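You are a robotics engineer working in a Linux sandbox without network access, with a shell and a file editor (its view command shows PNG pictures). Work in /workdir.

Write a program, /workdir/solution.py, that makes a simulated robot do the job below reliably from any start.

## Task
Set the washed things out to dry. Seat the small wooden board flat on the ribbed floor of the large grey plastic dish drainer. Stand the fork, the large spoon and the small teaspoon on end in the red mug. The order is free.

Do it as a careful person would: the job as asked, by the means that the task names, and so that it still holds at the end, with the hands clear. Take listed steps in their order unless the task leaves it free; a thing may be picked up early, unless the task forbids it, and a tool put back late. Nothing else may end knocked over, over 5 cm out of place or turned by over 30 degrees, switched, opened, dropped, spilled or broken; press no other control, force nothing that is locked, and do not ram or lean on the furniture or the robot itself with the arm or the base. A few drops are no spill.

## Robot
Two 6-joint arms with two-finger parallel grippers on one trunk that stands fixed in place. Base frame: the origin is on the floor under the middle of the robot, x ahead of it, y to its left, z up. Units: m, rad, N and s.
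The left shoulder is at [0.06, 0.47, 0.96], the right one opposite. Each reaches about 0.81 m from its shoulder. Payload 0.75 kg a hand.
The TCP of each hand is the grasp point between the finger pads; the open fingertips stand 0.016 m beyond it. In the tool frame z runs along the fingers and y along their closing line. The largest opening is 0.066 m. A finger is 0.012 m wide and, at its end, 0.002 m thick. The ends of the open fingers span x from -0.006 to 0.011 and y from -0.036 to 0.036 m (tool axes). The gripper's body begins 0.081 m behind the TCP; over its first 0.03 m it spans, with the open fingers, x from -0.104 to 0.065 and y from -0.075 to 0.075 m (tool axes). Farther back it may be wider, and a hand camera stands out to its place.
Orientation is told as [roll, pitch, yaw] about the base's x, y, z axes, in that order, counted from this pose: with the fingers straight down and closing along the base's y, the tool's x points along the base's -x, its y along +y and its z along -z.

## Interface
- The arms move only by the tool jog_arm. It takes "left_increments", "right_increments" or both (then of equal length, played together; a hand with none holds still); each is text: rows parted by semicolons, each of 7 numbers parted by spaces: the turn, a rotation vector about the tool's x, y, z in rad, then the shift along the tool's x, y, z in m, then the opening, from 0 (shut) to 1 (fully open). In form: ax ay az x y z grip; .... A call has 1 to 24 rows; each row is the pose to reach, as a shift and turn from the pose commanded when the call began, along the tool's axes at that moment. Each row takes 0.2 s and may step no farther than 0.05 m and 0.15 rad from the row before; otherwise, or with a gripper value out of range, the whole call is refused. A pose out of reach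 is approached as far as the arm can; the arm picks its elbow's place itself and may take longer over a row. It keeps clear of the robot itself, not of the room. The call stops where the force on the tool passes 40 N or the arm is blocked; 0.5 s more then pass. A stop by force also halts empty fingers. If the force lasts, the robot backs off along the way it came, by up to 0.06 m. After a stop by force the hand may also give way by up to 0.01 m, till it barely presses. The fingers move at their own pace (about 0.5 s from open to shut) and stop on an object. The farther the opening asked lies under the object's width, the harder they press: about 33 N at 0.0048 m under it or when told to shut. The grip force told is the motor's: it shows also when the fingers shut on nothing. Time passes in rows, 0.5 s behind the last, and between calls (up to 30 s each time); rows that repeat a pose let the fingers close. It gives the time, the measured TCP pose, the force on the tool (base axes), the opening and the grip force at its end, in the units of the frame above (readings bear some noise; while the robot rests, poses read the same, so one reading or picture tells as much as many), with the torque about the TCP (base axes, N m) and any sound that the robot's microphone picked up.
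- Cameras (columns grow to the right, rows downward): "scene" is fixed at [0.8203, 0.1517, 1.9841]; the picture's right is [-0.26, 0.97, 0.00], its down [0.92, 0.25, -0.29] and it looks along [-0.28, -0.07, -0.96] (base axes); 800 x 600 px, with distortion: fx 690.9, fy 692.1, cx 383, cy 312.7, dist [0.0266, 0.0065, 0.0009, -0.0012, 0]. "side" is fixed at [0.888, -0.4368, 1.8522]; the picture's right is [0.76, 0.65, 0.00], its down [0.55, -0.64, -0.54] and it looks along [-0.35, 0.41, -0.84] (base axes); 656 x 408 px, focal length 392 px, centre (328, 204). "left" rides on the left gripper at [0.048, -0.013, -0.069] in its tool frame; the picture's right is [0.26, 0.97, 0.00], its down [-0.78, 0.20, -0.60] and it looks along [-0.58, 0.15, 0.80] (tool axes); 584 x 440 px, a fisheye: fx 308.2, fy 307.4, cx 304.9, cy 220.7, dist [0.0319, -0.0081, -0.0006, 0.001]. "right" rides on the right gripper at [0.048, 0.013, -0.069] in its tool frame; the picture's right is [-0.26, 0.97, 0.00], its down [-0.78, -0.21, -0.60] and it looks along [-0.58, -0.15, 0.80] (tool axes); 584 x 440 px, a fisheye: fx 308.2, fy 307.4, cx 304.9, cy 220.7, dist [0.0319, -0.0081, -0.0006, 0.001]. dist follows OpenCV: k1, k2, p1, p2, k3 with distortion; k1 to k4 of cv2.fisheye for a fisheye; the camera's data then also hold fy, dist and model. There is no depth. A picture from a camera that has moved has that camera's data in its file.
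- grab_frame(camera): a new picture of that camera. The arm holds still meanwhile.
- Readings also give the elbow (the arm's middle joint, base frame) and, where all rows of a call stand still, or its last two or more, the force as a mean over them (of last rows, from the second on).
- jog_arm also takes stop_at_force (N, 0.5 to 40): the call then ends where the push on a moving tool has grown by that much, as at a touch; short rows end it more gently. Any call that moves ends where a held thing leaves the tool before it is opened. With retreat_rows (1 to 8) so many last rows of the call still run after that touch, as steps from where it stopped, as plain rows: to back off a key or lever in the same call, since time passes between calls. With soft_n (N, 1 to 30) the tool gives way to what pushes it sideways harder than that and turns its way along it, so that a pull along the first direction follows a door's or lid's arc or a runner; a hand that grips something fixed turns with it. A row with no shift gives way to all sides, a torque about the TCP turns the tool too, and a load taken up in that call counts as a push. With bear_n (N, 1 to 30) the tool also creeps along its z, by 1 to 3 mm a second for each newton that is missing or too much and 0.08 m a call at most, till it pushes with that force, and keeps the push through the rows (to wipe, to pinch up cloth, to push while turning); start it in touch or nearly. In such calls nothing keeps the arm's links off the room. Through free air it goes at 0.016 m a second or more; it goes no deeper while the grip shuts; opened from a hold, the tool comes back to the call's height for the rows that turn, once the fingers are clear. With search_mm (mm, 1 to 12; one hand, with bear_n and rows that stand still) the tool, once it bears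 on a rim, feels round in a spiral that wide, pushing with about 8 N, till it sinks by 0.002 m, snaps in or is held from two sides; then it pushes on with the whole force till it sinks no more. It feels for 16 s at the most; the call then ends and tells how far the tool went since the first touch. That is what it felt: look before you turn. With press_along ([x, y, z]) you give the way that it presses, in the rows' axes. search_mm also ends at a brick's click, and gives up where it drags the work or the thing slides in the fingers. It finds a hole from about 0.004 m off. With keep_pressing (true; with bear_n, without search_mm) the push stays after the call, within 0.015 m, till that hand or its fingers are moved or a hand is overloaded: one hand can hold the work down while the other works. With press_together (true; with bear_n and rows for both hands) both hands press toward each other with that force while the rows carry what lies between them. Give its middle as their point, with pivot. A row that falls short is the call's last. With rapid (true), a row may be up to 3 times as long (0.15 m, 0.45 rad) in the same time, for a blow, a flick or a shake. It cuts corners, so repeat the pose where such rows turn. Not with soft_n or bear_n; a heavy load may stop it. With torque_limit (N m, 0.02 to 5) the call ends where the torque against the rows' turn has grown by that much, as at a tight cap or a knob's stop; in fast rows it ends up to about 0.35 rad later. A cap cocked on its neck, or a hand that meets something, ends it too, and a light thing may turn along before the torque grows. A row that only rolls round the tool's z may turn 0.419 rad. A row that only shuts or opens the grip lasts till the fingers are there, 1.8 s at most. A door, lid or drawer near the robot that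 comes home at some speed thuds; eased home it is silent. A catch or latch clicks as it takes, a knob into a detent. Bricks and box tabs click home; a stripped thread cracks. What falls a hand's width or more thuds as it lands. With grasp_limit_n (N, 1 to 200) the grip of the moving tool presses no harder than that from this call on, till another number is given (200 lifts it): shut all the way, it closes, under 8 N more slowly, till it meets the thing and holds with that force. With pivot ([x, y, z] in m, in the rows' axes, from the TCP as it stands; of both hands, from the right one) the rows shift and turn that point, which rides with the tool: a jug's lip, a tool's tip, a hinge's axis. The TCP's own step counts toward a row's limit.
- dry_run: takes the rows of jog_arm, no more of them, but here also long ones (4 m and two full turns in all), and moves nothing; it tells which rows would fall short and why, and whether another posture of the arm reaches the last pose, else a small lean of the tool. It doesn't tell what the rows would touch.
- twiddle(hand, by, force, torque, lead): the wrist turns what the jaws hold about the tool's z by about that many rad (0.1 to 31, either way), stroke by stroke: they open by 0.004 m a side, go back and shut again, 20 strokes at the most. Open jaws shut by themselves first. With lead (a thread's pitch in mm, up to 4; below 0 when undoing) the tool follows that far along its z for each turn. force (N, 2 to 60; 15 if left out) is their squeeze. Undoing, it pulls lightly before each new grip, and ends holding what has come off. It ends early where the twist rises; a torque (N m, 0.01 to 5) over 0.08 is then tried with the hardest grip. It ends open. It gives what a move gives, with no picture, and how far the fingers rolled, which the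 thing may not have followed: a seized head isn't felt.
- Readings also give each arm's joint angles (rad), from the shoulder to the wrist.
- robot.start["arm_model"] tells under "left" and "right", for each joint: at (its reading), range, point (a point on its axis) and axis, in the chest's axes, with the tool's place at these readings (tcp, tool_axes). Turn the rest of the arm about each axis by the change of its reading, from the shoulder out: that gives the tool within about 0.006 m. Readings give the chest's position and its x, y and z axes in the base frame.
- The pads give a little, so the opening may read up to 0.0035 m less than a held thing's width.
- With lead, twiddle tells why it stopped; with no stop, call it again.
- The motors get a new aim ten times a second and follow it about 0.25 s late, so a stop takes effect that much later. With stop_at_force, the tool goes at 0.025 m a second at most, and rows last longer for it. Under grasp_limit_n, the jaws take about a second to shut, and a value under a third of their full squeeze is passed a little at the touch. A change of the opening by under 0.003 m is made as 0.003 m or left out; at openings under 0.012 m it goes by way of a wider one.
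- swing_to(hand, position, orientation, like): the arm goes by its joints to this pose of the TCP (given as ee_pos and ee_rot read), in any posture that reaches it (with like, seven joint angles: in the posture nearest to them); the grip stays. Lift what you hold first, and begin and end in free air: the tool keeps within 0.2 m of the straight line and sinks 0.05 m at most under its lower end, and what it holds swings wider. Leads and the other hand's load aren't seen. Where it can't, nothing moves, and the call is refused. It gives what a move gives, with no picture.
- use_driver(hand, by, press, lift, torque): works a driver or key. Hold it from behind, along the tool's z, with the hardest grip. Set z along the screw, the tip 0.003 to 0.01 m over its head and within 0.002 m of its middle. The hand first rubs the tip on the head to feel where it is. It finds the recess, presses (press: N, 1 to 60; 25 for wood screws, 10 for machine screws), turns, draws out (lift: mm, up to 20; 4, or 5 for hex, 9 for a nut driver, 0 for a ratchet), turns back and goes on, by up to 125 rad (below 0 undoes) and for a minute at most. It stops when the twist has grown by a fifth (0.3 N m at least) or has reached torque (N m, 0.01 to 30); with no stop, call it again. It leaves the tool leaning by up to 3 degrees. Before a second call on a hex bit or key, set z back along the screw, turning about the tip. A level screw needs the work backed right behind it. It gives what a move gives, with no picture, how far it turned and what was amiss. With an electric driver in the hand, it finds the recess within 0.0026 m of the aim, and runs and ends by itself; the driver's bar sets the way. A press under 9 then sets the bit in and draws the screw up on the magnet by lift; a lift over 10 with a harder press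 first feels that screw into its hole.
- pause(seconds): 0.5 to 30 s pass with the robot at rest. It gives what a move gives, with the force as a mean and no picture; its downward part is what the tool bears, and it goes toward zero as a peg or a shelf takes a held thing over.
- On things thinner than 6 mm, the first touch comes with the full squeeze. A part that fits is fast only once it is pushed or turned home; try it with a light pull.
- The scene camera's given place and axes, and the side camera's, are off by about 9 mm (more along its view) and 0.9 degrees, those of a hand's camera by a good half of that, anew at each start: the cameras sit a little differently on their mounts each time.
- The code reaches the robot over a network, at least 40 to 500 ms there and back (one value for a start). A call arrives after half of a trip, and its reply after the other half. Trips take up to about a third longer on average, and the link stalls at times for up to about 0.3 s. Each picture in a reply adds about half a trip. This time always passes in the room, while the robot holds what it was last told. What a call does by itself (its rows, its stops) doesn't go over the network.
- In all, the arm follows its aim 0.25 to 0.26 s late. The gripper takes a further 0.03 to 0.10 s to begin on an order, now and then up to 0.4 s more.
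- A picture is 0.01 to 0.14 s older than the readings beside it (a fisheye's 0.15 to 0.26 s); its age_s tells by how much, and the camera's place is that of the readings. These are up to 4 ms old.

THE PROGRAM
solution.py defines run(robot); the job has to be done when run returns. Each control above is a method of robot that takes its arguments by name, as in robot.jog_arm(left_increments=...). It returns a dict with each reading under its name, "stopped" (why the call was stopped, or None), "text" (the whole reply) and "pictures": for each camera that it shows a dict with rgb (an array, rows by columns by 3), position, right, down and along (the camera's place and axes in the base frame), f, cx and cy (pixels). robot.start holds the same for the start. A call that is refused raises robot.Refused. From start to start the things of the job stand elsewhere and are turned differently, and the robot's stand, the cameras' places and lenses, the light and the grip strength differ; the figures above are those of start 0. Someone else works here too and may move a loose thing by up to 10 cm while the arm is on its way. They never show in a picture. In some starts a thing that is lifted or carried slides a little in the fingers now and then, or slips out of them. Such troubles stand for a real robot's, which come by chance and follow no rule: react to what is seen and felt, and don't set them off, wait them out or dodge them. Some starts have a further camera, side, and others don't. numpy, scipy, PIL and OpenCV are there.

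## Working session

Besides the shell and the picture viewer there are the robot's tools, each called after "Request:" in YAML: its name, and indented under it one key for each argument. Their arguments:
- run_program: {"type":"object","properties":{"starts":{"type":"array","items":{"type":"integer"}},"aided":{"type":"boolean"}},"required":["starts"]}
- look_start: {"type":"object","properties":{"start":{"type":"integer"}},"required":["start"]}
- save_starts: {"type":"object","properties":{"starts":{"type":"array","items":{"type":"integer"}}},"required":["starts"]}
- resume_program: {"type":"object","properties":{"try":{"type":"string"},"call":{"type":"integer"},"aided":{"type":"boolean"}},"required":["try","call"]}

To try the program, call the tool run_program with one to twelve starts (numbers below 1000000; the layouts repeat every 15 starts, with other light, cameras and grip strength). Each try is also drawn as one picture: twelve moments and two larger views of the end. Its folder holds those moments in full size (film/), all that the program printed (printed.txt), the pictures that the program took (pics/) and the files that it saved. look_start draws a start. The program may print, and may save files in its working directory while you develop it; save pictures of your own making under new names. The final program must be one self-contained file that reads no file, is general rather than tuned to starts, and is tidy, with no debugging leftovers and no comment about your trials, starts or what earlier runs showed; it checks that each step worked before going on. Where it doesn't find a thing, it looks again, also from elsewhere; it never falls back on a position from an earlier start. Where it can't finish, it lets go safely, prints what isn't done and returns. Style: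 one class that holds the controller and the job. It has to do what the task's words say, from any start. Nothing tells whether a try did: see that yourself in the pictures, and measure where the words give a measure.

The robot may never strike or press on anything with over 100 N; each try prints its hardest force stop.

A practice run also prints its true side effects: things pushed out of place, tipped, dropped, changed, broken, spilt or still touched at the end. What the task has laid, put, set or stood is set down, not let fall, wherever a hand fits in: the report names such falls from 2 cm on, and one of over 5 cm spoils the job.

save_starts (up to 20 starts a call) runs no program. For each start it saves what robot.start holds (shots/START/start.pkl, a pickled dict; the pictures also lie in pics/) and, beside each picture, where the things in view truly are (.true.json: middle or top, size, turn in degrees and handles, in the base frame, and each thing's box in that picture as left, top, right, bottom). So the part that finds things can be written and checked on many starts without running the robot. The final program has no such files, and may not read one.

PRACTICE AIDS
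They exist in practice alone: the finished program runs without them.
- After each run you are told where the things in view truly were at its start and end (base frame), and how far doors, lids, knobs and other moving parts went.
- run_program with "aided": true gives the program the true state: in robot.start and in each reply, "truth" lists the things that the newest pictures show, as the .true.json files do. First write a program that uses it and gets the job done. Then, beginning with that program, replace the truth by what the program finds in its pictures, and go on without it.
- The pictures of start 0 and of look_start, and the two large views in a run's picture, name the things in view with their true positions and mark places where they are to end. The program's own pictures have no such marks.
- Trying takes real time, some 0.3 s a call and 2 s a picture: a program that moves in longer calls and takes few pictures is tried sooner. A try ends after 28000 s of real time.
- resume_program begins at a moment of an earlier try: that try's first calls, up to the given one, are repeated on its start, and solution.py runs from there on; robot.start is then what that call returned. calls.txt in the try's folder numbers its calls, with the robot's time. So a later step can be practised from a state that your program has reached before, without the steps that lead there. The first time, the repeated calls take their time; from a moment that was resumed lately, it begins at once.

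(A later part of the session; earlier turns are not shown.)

```bash
cd /workdir && cat src/c_calib.py src/d_see.py
```

```text
    # ---- Cameras and calibration --------------------------------------------------------------------------

    def true_camera(self, view, errors):
        """Where a picture was really taken from, if the robot and its cameras have these errors."""
        position, axes = view.told
        if view.camera == "scene":
            return position + errors[0, :3], turn(errors[0, 3:]) @ axes
        zeros, mount = errors[1 + 2 * HANDS.index(view.camera):][:2]
        (read, read_axes), (tcp, tool) = forward(view.camera, view.joints), forward(view.camera, view.joints + zeros)
        return tcp + tool @ ((position - read) @ read_axes + mount[:3]), tool @ turn(mount[3:]) @ read_axes.T @ axes

    def correct(self, view):
        view.position, view.axes = self.true_camera(view, self.errors)
        return view

    def look(self, camera):
        if camera in self.moved:  # a hand's camera is slow, and would show the last of the move
            self.moved.clear()
            self.call("pause", seconds=0.5)
        picture = self.call("grab_frame", camera=camera)["pictures"][camera]
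        u, _, vt = np.linalg.svd(np.array([picture["right"], picture["down"], picture["along"]], float).T)
        view = self.correct(Record(
            camera=camera, rgb=picture["rgb"], told=(np.array(picture["position"], float), u @ vt),
            focal=np.array([picture["f"], picture.get("fy", picture["f"])]),
            centre=np.array([picture["cx"], picture["cy"]]), dist=picture.get("dist", np.zeros(5)),
            fisheye=picture.get("model") == "fisheye", joints=self.read_joints(camera) if camera in HANDS else None))
        return self.mask(view)

    def mask(self, view):
        """Marks in a view what the arms don't hide."""
        view.free, view.front = np.ones(view.rgb.shape[:2], np.uint8), 0.0
        for hand in HANDS:
            for part in self.arm_parts(hand, own_camera=hand == view.camera):
                self.cover(view.free, view, part)
        view.free = cv2.erode(view.free, np.ones((11, 11)), borderValue=1)
        return view

    def arm_parts(self, hand, own_camera):
        """Clouds of points, each around one convex part of an arm."""
        position, axes = self.pose(hand)
        fingers = finger_points(self.width(hand) / (2 * HALF_OPENING))
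        parts = [placed(position, axes, fingers[(side * fingers[:, 1] >= 0) & (np.abs(fingers[:, 2] - z) < 0.021)])
                 for side in (1, -1) for z in (0.0, -0.02, -0.04, -0.06)]
        if not own_camera:
            parts += [placed(position, axes, box_points(low, high, 1)) for low, high in BODY_BOXES]
            elbow, cube = elbow_of(hand, self.joints(hand)), box_points([-0.035] * 3, [0.035] * 3, 1)
            parts += [np.r_[elbow + cube, end + cube] for end in (SHOULDER[hand], position - axes[:, 2] * WRIST_TO_TCP)]
        return parts

    @staticmethod
    def cover(mask, view, points):
        """Clears from a mask what a convex cloud of points hides."""
        points = points[(points - view.position) @ view.axes[:, 2] > 0.005]
        if len(points) > 2:
            cv2.fillConvexPoly(mask, cv2.convexHull(project(view, points).astype(np.int32)), 0)

    def match_grain(self, scene, view, reach):
        """Pairs of rays, of a hand's camera and of the scene camera, that meet on the counter."""
        box, step, half = (0.46, 1.05, -0.8, 0.2), 0.0015, 14
        known, _ = grain(self.correct(scene), box, step)
        image, seen = grain(self.correct(view), box, step)
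        known = np.pad(known, reach)
        pairs = []
        for i, j in product(*(range(0, size - 2 * half, half) for size in image.shape)):
            if seen[i:i + 2 * half + 1, j:j + 2 * half + 1].mean() < 0.9:
                continue
            fit = cv2.matchTemplate(known[i:i + 2 * (half + reach) + 1, j:j + 2 * (half + reach) + 1],
                                    image[i:i + 2 * half + 1, j:j + 2 * half + 1], cv2.TM_CCOEFF_NORMED)
            _, peak, _, (b, a) = cv2.minMaxLoc(fit)
            if peak > 0.35 and 0 < a < 2 * reach and 0 < b < 2 * reach:
                fine = [(high - low) / (2 * (2 * peak - high - low) + 1e-9)
                        for low, high in ((fit[a - 1, b], fit[a + 1, b]), (fit[a, b - 1], fit[a, b + 1]))]
                pairs.append([[i, j], [i + a - reach + fine[0], j + b - reach + fine[1]]])
        if len(pairs) < 20:
            return None
        pairs = np.array(pairs) + half
        _, agree = cv2.findHomography(pairs[:, 0], pairs[:, 1], cv2.RANSAC, 1 + reach / 12, maxIters=5000)
        if agree is None or agree.sum() < 20:
            return None
        pairs = pairs[agree[:, 0] > 0]
        pairs = pairs[np.linspace(0, len(pairs) - 1, min(len(pairs), 50)).astype(int)] * step + [box[0], box[2]]
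        points = np.insert(pairs, 2, COUNTER_Z, axis=-1)
        return view, (points[:, 0] - view.position) @ view.axes, (points[:, 1] - scene.position) @ scene.axes

    def fit_errors(self, scene, matches):
        """Finds the errors of the cameras and joints that bring all pairs of rays together."""
        joints, mount = [0.03, 0.01, 0.01, 0.04, 0.04, 0.04], [0.006] * 3 + [0.008] * 3
        spread = np.array([[0.009] * 3 + [0.012] * 3, joints, mount, joints, mount])

        def landing(camera, rays):
            rays = rays @ camera[1].T
            return camera[0][:2] + rays[:, :2] * (COUNTER_Z - camera[0][2]) / rays[:, 2:]

        def residuals(scaled):
            errors = scaled.reshape(spread.shape) * spread
            overhead = self.true_camera(scene, errors)
            gaps = [landing(self.true_camera(view, errors), own) - landing(overhead, other) for view, own, other in matches]
            return np.r_[np.concatenate(gaps).ravel() / 0.003, scaled]

        result = least_squares(residuals, (self.errors / spread).ravel(), loss="soft_l1", max_nfev=12)
        self.errors = result.x.reshape(spread.shape) * spread

    def register(self, scene, view):
        """Adds a picture of a hand's camera to the calibration; tells whether it could be used."""
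        before = self.errors
        for reach in (36, 10, 4):
            match = self.match_grain(scene, view, reach)
            if match is None:
                self.errors = before
                return False
            self.fit_errors(scene, self.matches + [match])
        self.matches.append(match)
        return True

    def calibrate(self):
        """Lets each hand look at the counter in several postures, and fits the errors to what it sees."""
        scene = self.look("scene")
        for hand in HANDS:
            used = 0
            for shift in (0.0, 0.04, -0.04):
                for heading, reach, height, tilt, roll, lean in CALIBRATION_POSES[hand]:
                    position = np.r_[SHOULDER[hand][:2], height] + (reach + shift) * along(heading + 2 * shift)
                    q = inverse(hand, position, tool_axes(heading, tilt, roll, lean), False)
                    if used < len(CALIBRATION_POSES[hand]) - (shift != 0) and comfortable(q):
                        self.travel(hand, q)
                        view = self.look(hand)
                        used += self.register(scene, view)
            if used < 4:
                raise Setback(f"the {hand} hand's camera can't be matched to the scene camera")
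            self.park(hand)


    # ---- Seeing -------------------------------------------------------------------------------------------

    def find_edge(self, scene):
        """The x of the counter's front edge: the line on which the views agree that the dark top ends."""
        box, step = (0.3, 0.65, -0.25, 0.2), 0.0015
        places, votes = np.arange(box[0], box[1], step), 0
        for view in [scene] + [match[0] for match in self.matches]:
            field = slopes(self.correct(view), brightness(view), box, COUNTER_Z, step)
            steepness = np.arctan2(view.position[2] - COUNTER_Z, view.position[0] - places)
            seen_at = places + np.where(steepness < np.pi / 2, EDGE_RADIUS * (1 - np.tan(steepness / 2)), EDGE_DEPTH / np.tan(steepness))
            votes = votes + np.interp(seen_at, places, field[..., 0].mean(1))
        return places[np.argmax(votes)]

    def unhidden(self, view, name, level):
        """A view without what the tall things hide of a flat one, and without what lies beyond the counter's edge."""
        view = Record(**{**vars(view), "free": view.free.copy(), "front": self.edge + 0.004 if level == COUNTER_Z else 0.0})
        if "mug" in self.things:
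            self.cover(view.free, view, self.mug_body(self.things["mug"], MUG_RADIUS + 0.003))
        if "board" in self.things and name != "board":
            self.cover(view.free, view, placed(np.r_[self.things["board"][:2], COUNTER_Z], about(2, self.things["board"][2]),
                                               box_points(np.r_[-BOARD_HALF - 0.003, 0], np.r_[BOARD_HALF + 0.003, BOARD_THICKNESS], 1)))
        if "drainer" in self.things and level == COUNTER_Z:
            pose, rim = self.things["drainer"], np.insert(rounded_box(DRAINER_HALF, 0.03), 2, DRAINER_RIM, 1)
            self.cover(view.free, view, placed(pose * [1, 1, 0], about(2, pose[2]), np.r_[rim, rim * [0.9, 0.85, COUNTER_Z / DRAINER_RIM]]))
        return view

    @staticmethod
    def mug_body(pose, radius):
        ring = pose * [1, 1, 0] + radius * along(np.arange(24) * np.pi / 12)
        return np.r_[ring + COUNTER_Z * UP, ring + MUG_RIM * UP]

    def handle_heading(self, view, pose):
        """Where the mug's handle points: the heading at which it would show red, or be hidden by the mug."""
        headings, beside = np.arange(36) * np.pi / 18, view.free.astype(np.float32)
        self.cover(beside, view, self.mug_body(pose, MUG_RADIUS + 0.003))
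        pixels = project(view, placed(pose * [1, 1, 0], about(2, headings), MUG_HANDLE))
        return headings[np.argmax(sample(beside * (redness(view) - 0.3), pixels).sum(-1))]

    def is_likely(self, name, view, pose, level):
        """Whether what fits a thing's outline also has its colour, and isn't cutlery that sticks out of the mug."""
        if name == "mug":
            red, seen = top_view(view, redness(view), around(pose, 0.09), (COUNTER_Z + MUG_RIM) / 2, 0.002)
            return np.sum(red * seen) > 12
        if name == "board":
            pixels = project(view, footprint(name, pose) + (level - COUNTER_Z) * UP)[None]
            return np.sum(sample(view.free * np.sign(warmth(view) - 80), pixels)) > 5
        if name in CUTLERY and self.standing:
            beside, mug = np.ones(view.free.shape, np.float32), self.things["mug"]
            self.cover(beside, view, np.r_[self.mug_body(mug, MUG_RADIUS), self.mug_body(mug, 0.08)[24:] + 0.11 * UP])
            return sample(beside, project(view, ends_of(name, pose))[None]).any()
        return True

    def sightings(self, name, view, level=COUNTER_Z):
        """The fits of a thing's outline anywhere on the counter, or on the drainer's floor; the best first."""
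        outline, shown = outline_of(name), view if name in EXTENT else self.unhidden(view, name, level)
        box = self.edge + 0.02, self.edge + 0.45, -0.7, 0.25 if name in CUTLERY else 0.55
        ranges = [(-np.pi, 0), (0, np.pi)] if name in CUTLERY else [(-outline.sweep / 2, outline.sweep / 2)]
        fits = [fit for headings in ranges
                for fit in fits_of(outline, shown, box if level == COUNTER_Z else around(self.ribs(), 0.08), headings, level)]
        return sorted((fit for fit in fits if fit.share > 0.55 and fit.support > 0.22 * len(outline.points)
                       and fit.average + fit.least > 0.9 and fit.pose[0] > box[0]
                       and self.is_likely(name, shown, fit.pose, level)), key=lambda fit: -fit.support)

    def find(self, name, view, near, level=COUNTER_Z):
        """The fit of the board or of a piece of cutlery close to where it is expected, or None."""
        outline, shown = outline_of(name), self.unhidden(view, name, level)
        fits = fits_of(outline, shown, around(near, 0.03), (near[2] - 0.2, near[2] + 0.2), level)
        fit = max(fits + [refine(outline, shown, near, level)], key=lambda fit: fit.support - 100 * norm(fit.pose[:2] - near[:2]))
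        return fit if fit.average > 0.5 and fit.support > 8 else None

    def find_mug_wall(self, view):
        """Where the mug stands, by its red wall as it is seen from the side, or None."""
        red, pose = view.free * cv2.GaussianBlur(2 * redness(view) - 1, (0, 0), 1), self.things["mug"]
        across, height = grid(np.arcsin(np.linspace(-0.95, 0.95, 7)), np.linspace(COUNTER_Z + 0.008, MUG_RIM - 0.008, 7))
        wall = MUG_RADIUS * along(across) + np.outer(height, UP)
        beside = np.r_[wall[::7] - 0.012 * UP, wall[6::7] + 0.009 * UP, wall[:7] * [0, 1.14, 1], wall[-7:] * [0, 1.14, 1]]
        for spacing, count in ((0.005, 26), (0.001, 6)):
            poses = pose + spacing * np.c_[tuple(grid(*[np.arange(-count, count + 1)] * 2, [0]))]
            axes = about(2, np.arctan2(view.position[1] - poses[:, 1], view.position[0] - poses[:, 0]))
            inside, outside = (sample(red, project(view, placed(poses * [1, 1, 0], axes, points))).mean(-1) for points in (wall, beside))
            score = 2 * inside - outside
            pose = poses[score > score.max() - 0.05].mean(0) if score.max() > 1.8 else poses[np.argmax(score)]
        return pose if score.max() > 1.8 else None

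    def move_mug(self, view, pose):
        for name in self.standing:
            self.standing[name] = self.standing[name] + np.r_[pose[:2] - self.things["mug"][:2], 0]
        self.things["mug"] = np.r_[pose[:2], self.handle_heading(view, pose)]

    def spot(self, view, names):
        """Searches a view for these things, and notes where it finds them. One piece of cutlery can't be two."""
        for name in ("drainer", "mug", "board"):
            for fit in self.sightings(name, view)[:1] if name in names else ():
                if name == "mug":
                    self.move_mug(view, fit.pose)
                else:
                    self.things[name] = fit.pose
        taken = (self.things.keys() & CUTLERY.keys()) - set(names)
        fits = [(name, fit) for name in CUTLERY if name in names for fit in self.sightings(name, view)]
        for name, fit in sorted(fits, key=lambda pair: -pair[1].support):
            shaft = np.linspace(*ends_of(name, fit.pose), 10)
            if name not in taken and all(np.sum(self.thing_distance(piece, shaft) < 0) < 4 for piece in taken):
                self.standing.pop(name, None)
                self.things[name] = fit.pose
                taken.add(name)

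    def check_board(self, scene):
        """Notes where the board lies flat on the ribs: the scene camera and the left one must agree on its level."""
        if self.seated is not None and self.find("board", scene, self.seated, DRAINER_FLOOR):
            return
        self.seated = None
        for first in self.sightings("board", scene, DRAINER_FLOOR)[:1]:
            self.travel("left", self.viewpoint("left", np.r_[first.pose[:2], DRAINER_FLOOR], 0.24, 0.3))
            second = self.find("board", self.look("left"), first.pose, DRAINER_FLOOR)
            self.park("left")
            self.note("  board", first, second)
            if (second and second.least > 0.4 and norm(second.pose[:2] - first.pose[:2]) < 0.012
                    and box_distance(footprint("board", first.pose), self.ribs(), RIBS_HALF, 2.0).max() < 0.015):
                self.seated = first.pose

    def missing(self):
        return [name for name in THINGS if name not in self.things and name not in self.standing
                and not (name == "board" and self.seated is not None)]

    def survey(self):
        """Finds the things anew. For those that the scene camera doesn't show, the hands look from other places."""
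        scene = self.look("scene")
        self.spot(scene, THINGS)
        if "drainer" in self.things and "board" not in self.things:
            self.check_board(scene)
        if not self.missing() or self.searches.count(self.missing()) > 1:
            return
        for hand, ahead, y in LOOKOUTS:
            self.travel(hand, self.viewpoint(hand, np.array([self.edge + ahead, y, COUNTER_Z]), 0.3, 0.0))
            self.spot(self.look(hand), self.missing())
            self.park(hand)
            if not self.missing():
                return
        self.searches.append(self.missing())
```

```bash
cd /workdir && cat src/e_plan.py
```

```text
    # ---- Room to move -------------------------------------------------------------------------------------

    def ribs(self):
        """Middle and heading of the drainer's ribbed floor."""
        drainer = self.things["drainer"]
        return drainer + RIBS_OFFSET * along(drainer[2])

    def furniture_distance(self, points):
        """Distance to the counter, the dishwasher under it, the robot's own table and the bottles far to the right."""
        x, y, z = np.moveaxis(points, -1, 0)
        level = COUNTER_Z if self.things else MUG_RIM
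        distance = np.minimum(step_distance(self.edge - x, z - level), y + 0.72)
        low = z < COUNTER_Z + FAR
        for beside, top in ((self.edge - 0.05 - x[low], 0.85), (self.edge - 0.09 - x[low], 0.8), (x[low] - 0.185, 0.835)):
            distance[low] = np.minimum(distance[low], step_distance(beside, z[low] - top))
        return distance

    def thing_distance(self, name, points):
        if name in CUTLERY:
            rods = self.standing[name] if name in self.standing else skeleton(name, self.things[name])
            return np.min([rod_distance(points, *rod, radius) for rod, radius in zip(rods, (0.009, 0.004, 0.004))], 0)
        pose = self.things[name]
        if name == "mug":
            wall = np.abs(norm(points[:, :2] - pose[:2]) - (MUG_RADIUS + MUG_INNER) / 2) - 0.003
            return np.minimum(step_distance(wall, points[:, 2] - MUG_RIM),
                              box_distance(points, pose + 0.057 * along(pose[2]), [0.02, 0.009], MUG_RIM - 0.008))
        if name == "board":
            return box_distance(points, pose, BOARD_HALF, COUNTER_Z + BOARD_THICKNESS)
        return np.maximum(box_distance(points, pose, DRAINER_HALF, DRAINER_RIM),
                          -box_distance(points, self.ribs(), RIBS_HALF + 0.004, 2.0))

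    def things_distance(self, points, ignore=()):
        distance = np.full(points.shape[:-1], FAR)
        for name in (self.things.keys() | self.standing.keys()) - set(ignore):
            x, y = self.things["mug" if name in self.standing else name][:2]
            radius, top = (0.1, 1.12) if name in self.standing else EXTENT.get(name, (0.1, 0.92))
            near = (points[..., 2] < top + FAR) & (np.hypot(points[..., 0] - x, points[..., 1] - y) < radius + FAR)
            if near.any():
                distance[near] = np.minimum(distance[near], self.thing_distance(name, points[near]))
        return distance

    def clearance(self, hand, q, opening, ignore=(), touching=False, load=None):
        """The least gap around the hand and forearm in each posture; touching fingers may meet the counter."""
        position, axes = forward(hand, q)
        fingers = finger_points(opening)
        points = placed(position, axes, np.concatenate([fingers, BODY_POINTS] + ([] if load is None else [load])))
        furniture = self.furniture_distance(points)
        furniture[..., :len(fingers)] += 0.03 * touching
        wrist, elbow = position - axes[..., 2] * WRIST_TO_TCP, elbow_of(hand, q)
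        forearm = np.stack([wrist + (elbow - wrist) * share for share in (0, 0.15, 0.3, 0.5)], -2) - 0.035 * UP
        return np.min([np.minimum(furniture, self.things_distance(points, ignore)).min(-1),
                       np.minimum(self.furniture_distance(forearm), self.things_distance(forearm, ignore)).min(-1),
                       arm_distance(points[..., ::7, :], other(hand), self.joints(other(hand))).min(-1)], 0)

    def travel(self, hand, goal):
        """Goes to a posture by the shortest way that is clear and keeps a load over the counter."""
        start, load = self.joints(hand), self.load[hand]
        position, axes = forward(hand, goal)
        rises = np.outer([0, 0.12, 0.25, 0.45], [0, -1, 0, 0, 0, 0])
        beside = [nearest(hand, position + 0.09 * along(heading), axes, goal) for heading in np.arange(8) * np.pi / 4]
        lasts = list(goal + rises) + [q for q in beside if comfortable(q) and np.abs(q - goal).max() < 0.8]
        opening = self.width(hand) / (2 * HALF_OPENING)
        wanted = min(0.03, self.clearance(hand, np.array([start, goal]), opening, load=load).min() - 0.002)
        routes = [np.array([start, first, last, goal]) for first, last in product(start + rises, lasts)]
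        best = None
        for length, route in sorted(((norm(np.diff(route, axis=0)[:, :3]).sum(), route) for route in routes), key=lambda r: r[0]):
            if best and length >= best[0]:
                break
            q = np.concatenate([np.linspace(a, b, int(norm((b - a) * [25, 25, 20, 8, 10, 6])) + 2) for a, b in zip(route, route[1:])])
            gap = self.clearance(hand, q, opening, load=load).min()
            cost = length + 150 * max(wanted - gap, 0)
            if load is not None:
                cost += 10 * np.maximum(self.edge + 0.06 - placed(*forward(hand, q), load)[..., 0].mean(-1), 0).mean()
            if best is None or cost < best[0]:
                best = cost, gap, route
        if best[1] < min(wanted, 0.004):
            raise Setback("there is no clear way")
        legs = [(a, b) for a, b in zip(best[2], best[2][1:]) if np.abs(b - a).max() > 1e-3]
        if load is None:
            for _, q in legs:
                try:
                    self.swing(hand, q)
                except Refusal:
                    self.follow(hand, paced(hand, self.joints(hand), q), self.opening[hand])
        elif legs:
            self.follow(hand, np.concatenate([paced(hand, a, b) for a, b in legs]), self.opening[hand])
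        if np.abs(self.joints(hand) - goal).max() > 0.3:
            raise Setback("the arm has come to another posture")

    def park(self, hand):
        q = inverse(hand, SHOULDER[hand] + [0.27, 0, 0.18], FINGERS_DOWN, False)
        if np.abs(q - self.joints(hand)).max() > 0.08:
            self.travel(hand, q)

    def viewpoint(self, hand, target, distance, tilt, side=0.0, avoid=()):
        """A posture from which the hand's camera sees a place between its fingers, about as far and as tilted as asked.

        It keeps away from the postures that the other arm is going to take.
        """
        distances, tilts, sides = grid(distance + np.arange(0, 0.3, 0.04), np.arange(-0.3, 1.3, 0.15), np.arange(-4, 5) * 0.3)
        axes = tool_axes(bearing(hand, target) + sides, tilts)
        position = target - apply(axes, CAMERA_PLACE + np.outer(distances, [-0.4, 0, 0.92]))
        q = inverse(hand, position, axes, False)
        for k in np.argsort(5 * distances + np.abs(tilts - tilt) + 0.7 * np.abs(sides - side)):
            points = placed(position[k], axes[k], np.r_[finger_points(1.0), BODY_POINTS])
            if (comfortable(q[k]) and self.clearance(hand, q[k], 1.0) > 0.04
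                    and all(arm_distance(points, other(hand), posture).min() > 0.07 for posture in avoid)):
                return q[k]
        raise Setback("there is no place to look from")

    # ---- Planning -----------------------------------------------------------------------------------------

    def doubt(self, name, count):
        """Random costs that grow with the tries at a thing, so that what has failed isn't just done again."""
        return self.random.uniform(0, 0.3 * max(self.tries[name] - 2, 0), count)

    def grasps(self, name, pose, reaches=(0.102, 0.117, 0.13)):
        """Ways for the right hand to take a lying piece of cutlery by its handle, so far from its foot; the best first."""
        rods = skeleton(name, pose)
        head_down, reach, tilt, roll, lean, flip = grid([1, 0], reaches, np.arange(-7, 9) * 0.1, [0, np.pi], [0, -0.12, 0.12], [0, 1])
        station = np.where(head_down, length_of(name) - reach, reach)
        axes = tool_axes(pose[2] + np.pi * (1 - head_down), tilt, roll, lean)
        spot = rods[0, 0] + np.outer(station, along(pose[2]))
        position = spot - apply(axes, FINGERTIP)
        position[:, 2] = COUNTER_Z - (axes[:, 2] @ finger_points(GRASP_OPENING).T).min(-1)
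        q, hover = (inverse("right", position + way, axes, flip) for way in (0, hovering(axes)))
        fits = np.flatnonzero(smooth(q, hover) & (station > 0.012) & (station < CUTLERY[name][0][1] - 0.005))
        gap = np.zeros(len(q))
        gap[fits] = self.clearance("right", np.linspace(q[fits], hover[fits], 3), GRASP_OPENING, (name,), True).min(0)
        cost = (0.6 * (1 - head_down) + 0.1 * roll + 8 * np.abs(lean) + 25 * np.abs(reach - 0.117) + tilt ** 2
                + 0.3 * (spot[:, 0] < self.edge + 0.01) + 80 * np.maximum(0.018 - gap, 0) + self.doubt(name, len(q)))
        return [Record(cost=cost[k], hover=hover[k], position=position[k], axes=axes[k], pose=pose,
                       hold=(head_down[k], reach[k], tilt[k], roll[k]), kind=(head_down[k], reach[k], tilt[k], roll[k], lean[k], flip[k], gap[k]),
                       rods=(rods[:, ::1 - 2 * head_down[k]] - position[k]) @ axes[k])
                for k in np.argsort(cost) if gap[k] > 0.007]

    def insertion(self, grasp):
        """The best way to stand what a grasp holds in the mug, or None.

        The pieces are stacked like cards: the first ones lean away from the hand and leave the near side free.
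        """
        mug, (foot, top), points = np.r_[self.things["mug"][:2], MUG_FLOOR], grasp.rods[0], rod_points(grasp.rods)
        side, lean, offset, flip = grid(np.arange(-6, 7) * 0.2, [0.12, 0.24, 0.36, -0.12, -0.24], np.arange(-4, 5) * 0.005, [0, 1])
        heading, shaft = bearing("right", mug) + side, (top - foot) / norm(top - foot)
        face = (UP - shaft * shaft[2]) / norm(shaft[:2])
        axes = about(2, heading) @ about(1, lean) @ np.array([face, np.cross(shaft, face), shaft])
        base = mug + along(heading) * offset[:, None]
        position = base + 0.004 * UP - apply(axes, foot)
        above = position + (MUG_RIM - MUG_FLOOR + 0.014) * UP - along(heading) * 0.005 * np.sign(lean)[:, None]
        q, hover, back = (inverse("right", p, axes, flip) for p in (position, above, position + leaving(axes)))
        resting = np.arctan2(np.sign(lean) * (MUG_INNER - 0.003) - offset, MUG_RIM - MUG_FLOOR)
        to_come = len(CUTLERY) - 1 - len(self.standing)
        cost = (0.25 * np.abs(side) + np.abs(resting) + to_come * (10 * (0.02 - offset) + 0.4 * (lean < 0))
                + effort(grasp.hover, hover) + 0.5 * np.maximum(0.4 - np.abs(q[:, 4]), 0))
        fits = np.flatnonzero(smooth(q, hover) & smooth(q, back) & (np.abs(lean) < np.abs(resting)))
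        way = placed(np.linspace(position[fits], above[fits], 6), axes[fits], points)
        wall = np.where(way[..., 2] < MUG_RIM + 0.004, MUG_INNER - norm(way[..., :2] - mug[:2]), FAR).min((0, 2))
        others = np.min([np.full(len(fits), FAR)] + [self.thing_distance(name, way).min((0, 2)) for name in self.standing], 0)
        cost[fits] += 100 * np.maximum(0.009 - wall, 0) + 50 * np.maximum(0.008 - others, 0)
        fits = fits[np.argsort(cost[fits])[:80]]
        gap = np.zeros(len(q))
        gap[fits] = np.minimum(self.clearance("right", np.array([q[fits], back[fits]]), RELEASE_OPENING).min(0),
                               self.clearance("right", np.linspace(q[fits], hover[fits], 4)[1:], 0.2).min(0))
        cost = np.where(gap > 0.004, cost + 100 * np.maximum(0.016 - gap, 0), np.inf)
        k = np.argmin(cost)
        if np.isinf(cost[k]):
            return None
        tipping = about(2, heading[k]) @ about(1, resting[k] - lean[k]) @ about(2, -heading[k])
        return Record(cost=cost[k], hover=hover[k], above=above[k], position=position[k], axes=axes[k], mug=self.things["mug"],
                      heading=heading[k], resting=placed(base[k], tipping @ axes[k], grasp.rods - foot),
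                      kind=(side[k], lean[k], offset[k], flip[k], gap[k], cost[k]))

    def plan_cutlery(self, name, pose):
        """The best grasp from which a piece can be stood in the mug, with the cost of both, or None."""
        best, tried = None, set()
        for grasp in self.grasps(name, pose):
            if len(tried) == 16 or best and grasp.cost + 0.5 >= best.total:
                break
            if grasp.hold not in tried:
                tried.add(grasp.hold)
                insertion = self.insertion(grasp)
                if insertion and (best is None or grasp.cost + insertion.cost < best.total):
                    best, grasp.total, grasp.insertion = grasp, grasp.cost + insertion.cost, insertion
        return best

    def is_free(self, name, poses, margin):
        """Whether a thing can slide through these poses and rest on the counter in the last."""
        points = np.array([footprint(name, pose) for pose in poses])
        gaps = self.things_distance(points, (name,)).min(-1)
        return (gaps[-1] > margin and gaps.min() >= min(margin, gaps[0]) - 0.001
                and (name == "board" or points[-1, :, 0].min() > self.edge - 0.02 and poses[-1][0] > self.edge + 0.055))

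    def plan_turning(self, name):
        """A grasp, and a better place to lay an awkward piece of cutlery with it, or None."""
        pose, best, tried = self.things[name], None, 0
        grasps = self.grasps(name, pose, np.arange(0.021, 0.17, 0.016))[:60]
        if not grasps:
            return None
        x, y, side = grid(self.edge + np.arange(3, 7) * 0.035, SHOULDER["right"][1] + np.arange(-1, 7) * 0.05, np.arange(-3, 4) * 0.4)
        places = np.c_[x, y, np.arctan2(y - SHOULDER["right"][1], x - SHOULDER["right"][0]) + side]
        remote = np.maximum(norm(places[:, :2] - SHOULDER["right"][:2]) - 0.56, 0)
        for place in places[np.argsort(4 * norm(places[:, :2] - pose[:2]) + 0.6 * np.abs(side) + 10 * remote)]:
            if not self.is_free(name, [place], 0.04):
                continue
            position, axes = carried(np.array([g.position for g in grasps]), np.array([g.axes for g in grasps]), pose, place)
            flip = np.array([g.hover[4] < 0 for g in grasps])
            q, hover = (inverse("right", position + way, axes, flip) for way in (0, hovering(axes)))
            for k in np.flatnonzero(smooth(q, hover))[:5]:
                if self.clearance("right", np.array([q[k], hover[k]]), GRASP_OPENING, (name,), True).min() > 0.012:
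                    after, tried = self.plan_cutlery(name, place), tried + 1
                    if after and (best is None or after.total + 0.3 * grasps[k].cost < best.cost):
                        best = Record(cost=after.total + 0.3 * grasps[k].cost, grasp=grasps[k], place=place,
                                      hover=hover[k], position=position[k], axes=axes[k])
                    break
            if tried >= (8 if best else 30):
                break
        return best

    def press(self, name, spots, shift):
        """The best way for either hand to press on one of these spots and draw it along, or None."""
        best, fingers = None, finger_points(0.0)
        for hand in HANDS if len(spots) else ():
            spot, side, tilt, roll = grid(range(len(spots)), np.arange(-3, 4) * 0.3, np.linspace(0.06, PRESS_TILT, 8), [0, np.pi / 2, -np.pi / 2])
            axes = tool_axes(bearing(hand, spots[0]) + side, tilt, roll)
            position = spots[spot] - apply(axes, FINGERTIP)
            position[:, 2] = spots[spot, 2] - (axes[:, 2] @ fingers.T).min(-1)
            q = np.array([inverse(hand, position + way, axes, False) for way in (hovering(axes), 0, shift, shift + hovering(axes))])
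            cost = (0.04 * spot + 0.3 * np.abs(side) + tilt + 0.4 * np.abs(roll) + 2 * np.maximum(0.9 - q[1, :, 2], 0)
                    + self.doubt(name, len(spot)))
            fits = np.flatnonzero(smooth(q[0], q[1]) & smooth(q[1], q[2]) & smooth(q[2], q[3]))
            fits = fits[np.argsort(cost[fits])[:400]]
            gap = np.zeros(len(cost))
            gap[fits] = self.clearance(hand, q[:, fits], 0.0, (name,), True).min(0)
            cost = np.where(gap > 0.008, cost + 60 * np.maximum(0.022 - gap, 0), np.inf)
            k = np.argmin(cost)
            if cost[k] < (best.cost if best else np.inf):
                best = Record(cost=cost[k], hand=hand, hover=q[0, k], position=position[k], axes=axes[k], shift=shift,
                              pose=self.things[name], kind=(spot[k], side[k], tilt[k], roll[k], gap[k]))
        return best

    def plan_sliding(self, name):
        """How to slide a piece of cutlery to where it can be taken, or None."""
        pose, options = self.things[name], []
        handle, _ = ends_of(name, pose)
        spots = handle + np.outer(CUTLERY[name][0][1] * np.array([0.6, 0.4, 0.8, 0.2]), along(pose[2])) + 0.002 * UP
        for distance, heading in product((0.04, 0.08), np.arange(12) * np.pi / 6):
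            shift = distance * along(heading)
            if self.is_free(name, np.linspace(pose, pose + shift, 6), 0.012):
                after = self.plan_cutlery(name, pose + shift)
                remote = norm((pose + shift - SHOULDER["right"])[:2])
                options.append(((after.total if after else 5 + 20 * remote) + 5 * distance, shift))
        for cost, shift in sorted(options, key=lambda option: option[0])[:8]:
            press = self.press(name, spots[spots[:, 0] + min(shift[0], 0) > self.edge + 0.02], shift)
            if press:
                press.cost = cost
                return press
        return None

    def pinches(self, pose):
        """Ways for the left hand to take the board by its faces where it juts over the counter's edge, the best first."""
        side, offset, skew, roll, flip = grid(range(4), np.arange(-3, 4) * 0.012, np.arange(-4, 5) * 0.17,
                                              [np.pi / 2, -np.pi / 2], [0, 1])
        inward = pose[2] + side * np.pi / 2
        middle = np.r_[pose[:2], COUNTER_Z + BOARD_THICKNESS / 2]
        rim = middle - along(inward) * BOARD_HALF[side % 2, None] + along(inward + np.pi / 2) * offset[:, None]
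        axes = tool_axes(inward + skew, np.pi / 2, roll)
        room = self.edge - 0.006 - 0.008 * np.abs(axes[:, 1, 2]) - rim[:, 0]
        bite = np.minimum(room / np.maximum(axes[:, 0, 2], 0.3), 0.026)
        position = rim + axes[..., 2] * bite[:, None] - apply(axes, FINGERTIP)
        q, back, lifted = (inverse("left", position + way, axes, flip) for way in (0, -0.05 * axes[..., 2], BOARD_LIFT))
        fits = np.flatnonzero((bite * np.cos(skew) > 0.016) & smooth(q, back) & smooth(q, lifted))
        gap = np.zeros(len(q))
        gap[fits] = self.clearance("left", np.array([q[fits], back[fits], lifted[fits]]), PINCH_OPENING, ("board",)).min(0)
        cost = (15 * np.abs(offset) + 1.2 * np.abs(skew) + 120 * (0.026 - bite) + 0.1 * np.abs(q[:, 3])
                + 100 * np.maximum(0.008 - gap, 0) + self.doubt("board", len(q)))
        return [Record(cost=cost[k], back=back[k], position=position[k], axes=axes[k], pose=pose,
                       half=BOARD_HALF[side[k] % 2], kind=(offset[k], skew[k], roll[k], flip[k], bite[k], gap[k]),
                       on_board=((position[k] - middle) @ about(2, inward[k]), about(2, -inward[k]) @ axes[k]))
                for k in np.argsort(cost) if gap[k] > 0.004]

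    def laying(self, pinch):
        """The best way to lay the pinched board on the ribs, or None.

        Its far edge is set down first and glides on while the lower finger lets the near edge down and slips out.
        """
        ribs, (place, grip), half = self.ribs(), pinch.on_board, pinch.half
        turned, beyond, slope, steeper, height = grid(np.arange(-2, 3) * 0.2, np.arange(4) * 0.01, (0.68, 0.8),
                                                      (0.15, 0.3, 0.45), (0.008, 0.018, 0.028))
        level, ahead = about(2, ribs[2] + turned), along(ribs[2] + turned)
        middle = np.r_[ribs[:2], DRAINER_FLOOR] + ahead * beyond[:, None]
        board = level @ about(1, slope)
        down = middle + np.outer(half * np.sin(slope) + 0.002, UP) + board @ place
        poses = [(down + way, board @ grip) for way in (0.1 * UP - 0.03 * ahead, 0.012 * UP, 0)]
        axes, fingers = level @ about(1, slope + steeper) @ grip, finger_points(1.0)
        low = (middle + level @ [0.016 - half, (place + grip @ FINGERTIP)[1], 0] + np.outer(height, UP)
               - apply(axes, fingers[np.argmin(axes[:, 2] @ fingers.T, -1)]))
        poses += [(low + way, axes) for way in (0, -0.02 * ahead, 0.07 * UP - 0.03 * ahead)]
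        q = np.array([inverse("left", *pose, False) for pose in poses])
        cost = np.abs(turned) + 20 * np.abs(beyond) + 15 * height + effort(pinch.back, q[0])
        fits = np.flatnonzero(smooth(q[1:], q[:-1]).all(0))
        gap = np.zeros(len(slope))
        gap[fits] = self.clearance("left", q[4, fits], 1.0, ("board",))
        fits = fits[np.argsort(cost[fits] + 150 * np.maximum(0.008 - gap[fits], 0))[:20]]
        gap = np.zeros(len(slope))
        gap[fits] = np.minimum(self.clearance("left", q[:3, fits], RELEASE_OPENING, ("board",)).min(0),
                               self.clearance("left", np.r_[[(q[2] + q[3]) / 2], q[3:]][:, fits], 1.0, ("board",)).min(0))
        cost = np.where(gap > 0.002, cost + 150 * np.maximum(0.008 - gap, 0), np.inf)
        k = np.argmin(cost)
        return None if np.isinf(cost[k]) else Record(cost=cost[k], entry=q[0, k], poses=[(p[k], a[k]) for p, a in poses],
                                                     kind=(turned[k], beyond[k], slope[k], steeper[k], height[k], gap[k]))

    def plan_board(self, pose):
        """The best pinch from which the board can be laid on the ribs, with the cost of both, or None."""
        best = None
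        for pinch in self.pinches(pose)[:8]:
            laying = self.laying(pinch)
            if laying and (best is None or pinch.cost + laying.cost < best.total):
                best, pinch.total, pinch.lay = pinch, pinch.cost + laying.cost, laying
        return best

    def plan_drawing(self):
        """How to draw the board one stretch toward a place at the counter's edge where it can be pinched, or None."""
        pose, options = self.things["board"], []
        for aside in np.arange(-5, 6) * 0.02:
            place = np.array([self.edge + BOARD_INSET, pose[1] + aside, pose[2]])
            for corner in ((pose + place) / 2, pose + [0, aside, 0]):
                if self.is_free("board", np.r_[np.linspace(pose, corner, 5), np.linspace(corner, place, 5)], 0.006):
                    after = self.plan_board(place)
                    if after:
                        options.append((after.total + 12 * abs(aside), (corner if aside and corner[0] == pose[0] else place) - pose))
                    break
        across = np.c_[tuple(grid([0, -1, 1], [0, -1, 1], [0]))] * np.r_[BOARD_HALF - 0.018, 0]
        spots = placed(np.r_[pose[:2], COUNTER_Z + BOARD_THICKNESS], about(2, pose[2]), np.r_[across / 2, across[1:]])
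        spots = spots[np.argsort(norm(spots[:, :2] - pose[:2]))]
        for _, way in sorted(options, key=lambda option: option[0])[:4]:
            for stretch in (0.09, 0.04):
                shift = way * min(1, stretch / (norm(way) + 1e-6))
                press = self.press("board", spots[spots[:, 0] + shift[0] > self.edge + 0.012], shift)
                if press:
                    return press
        return None
```

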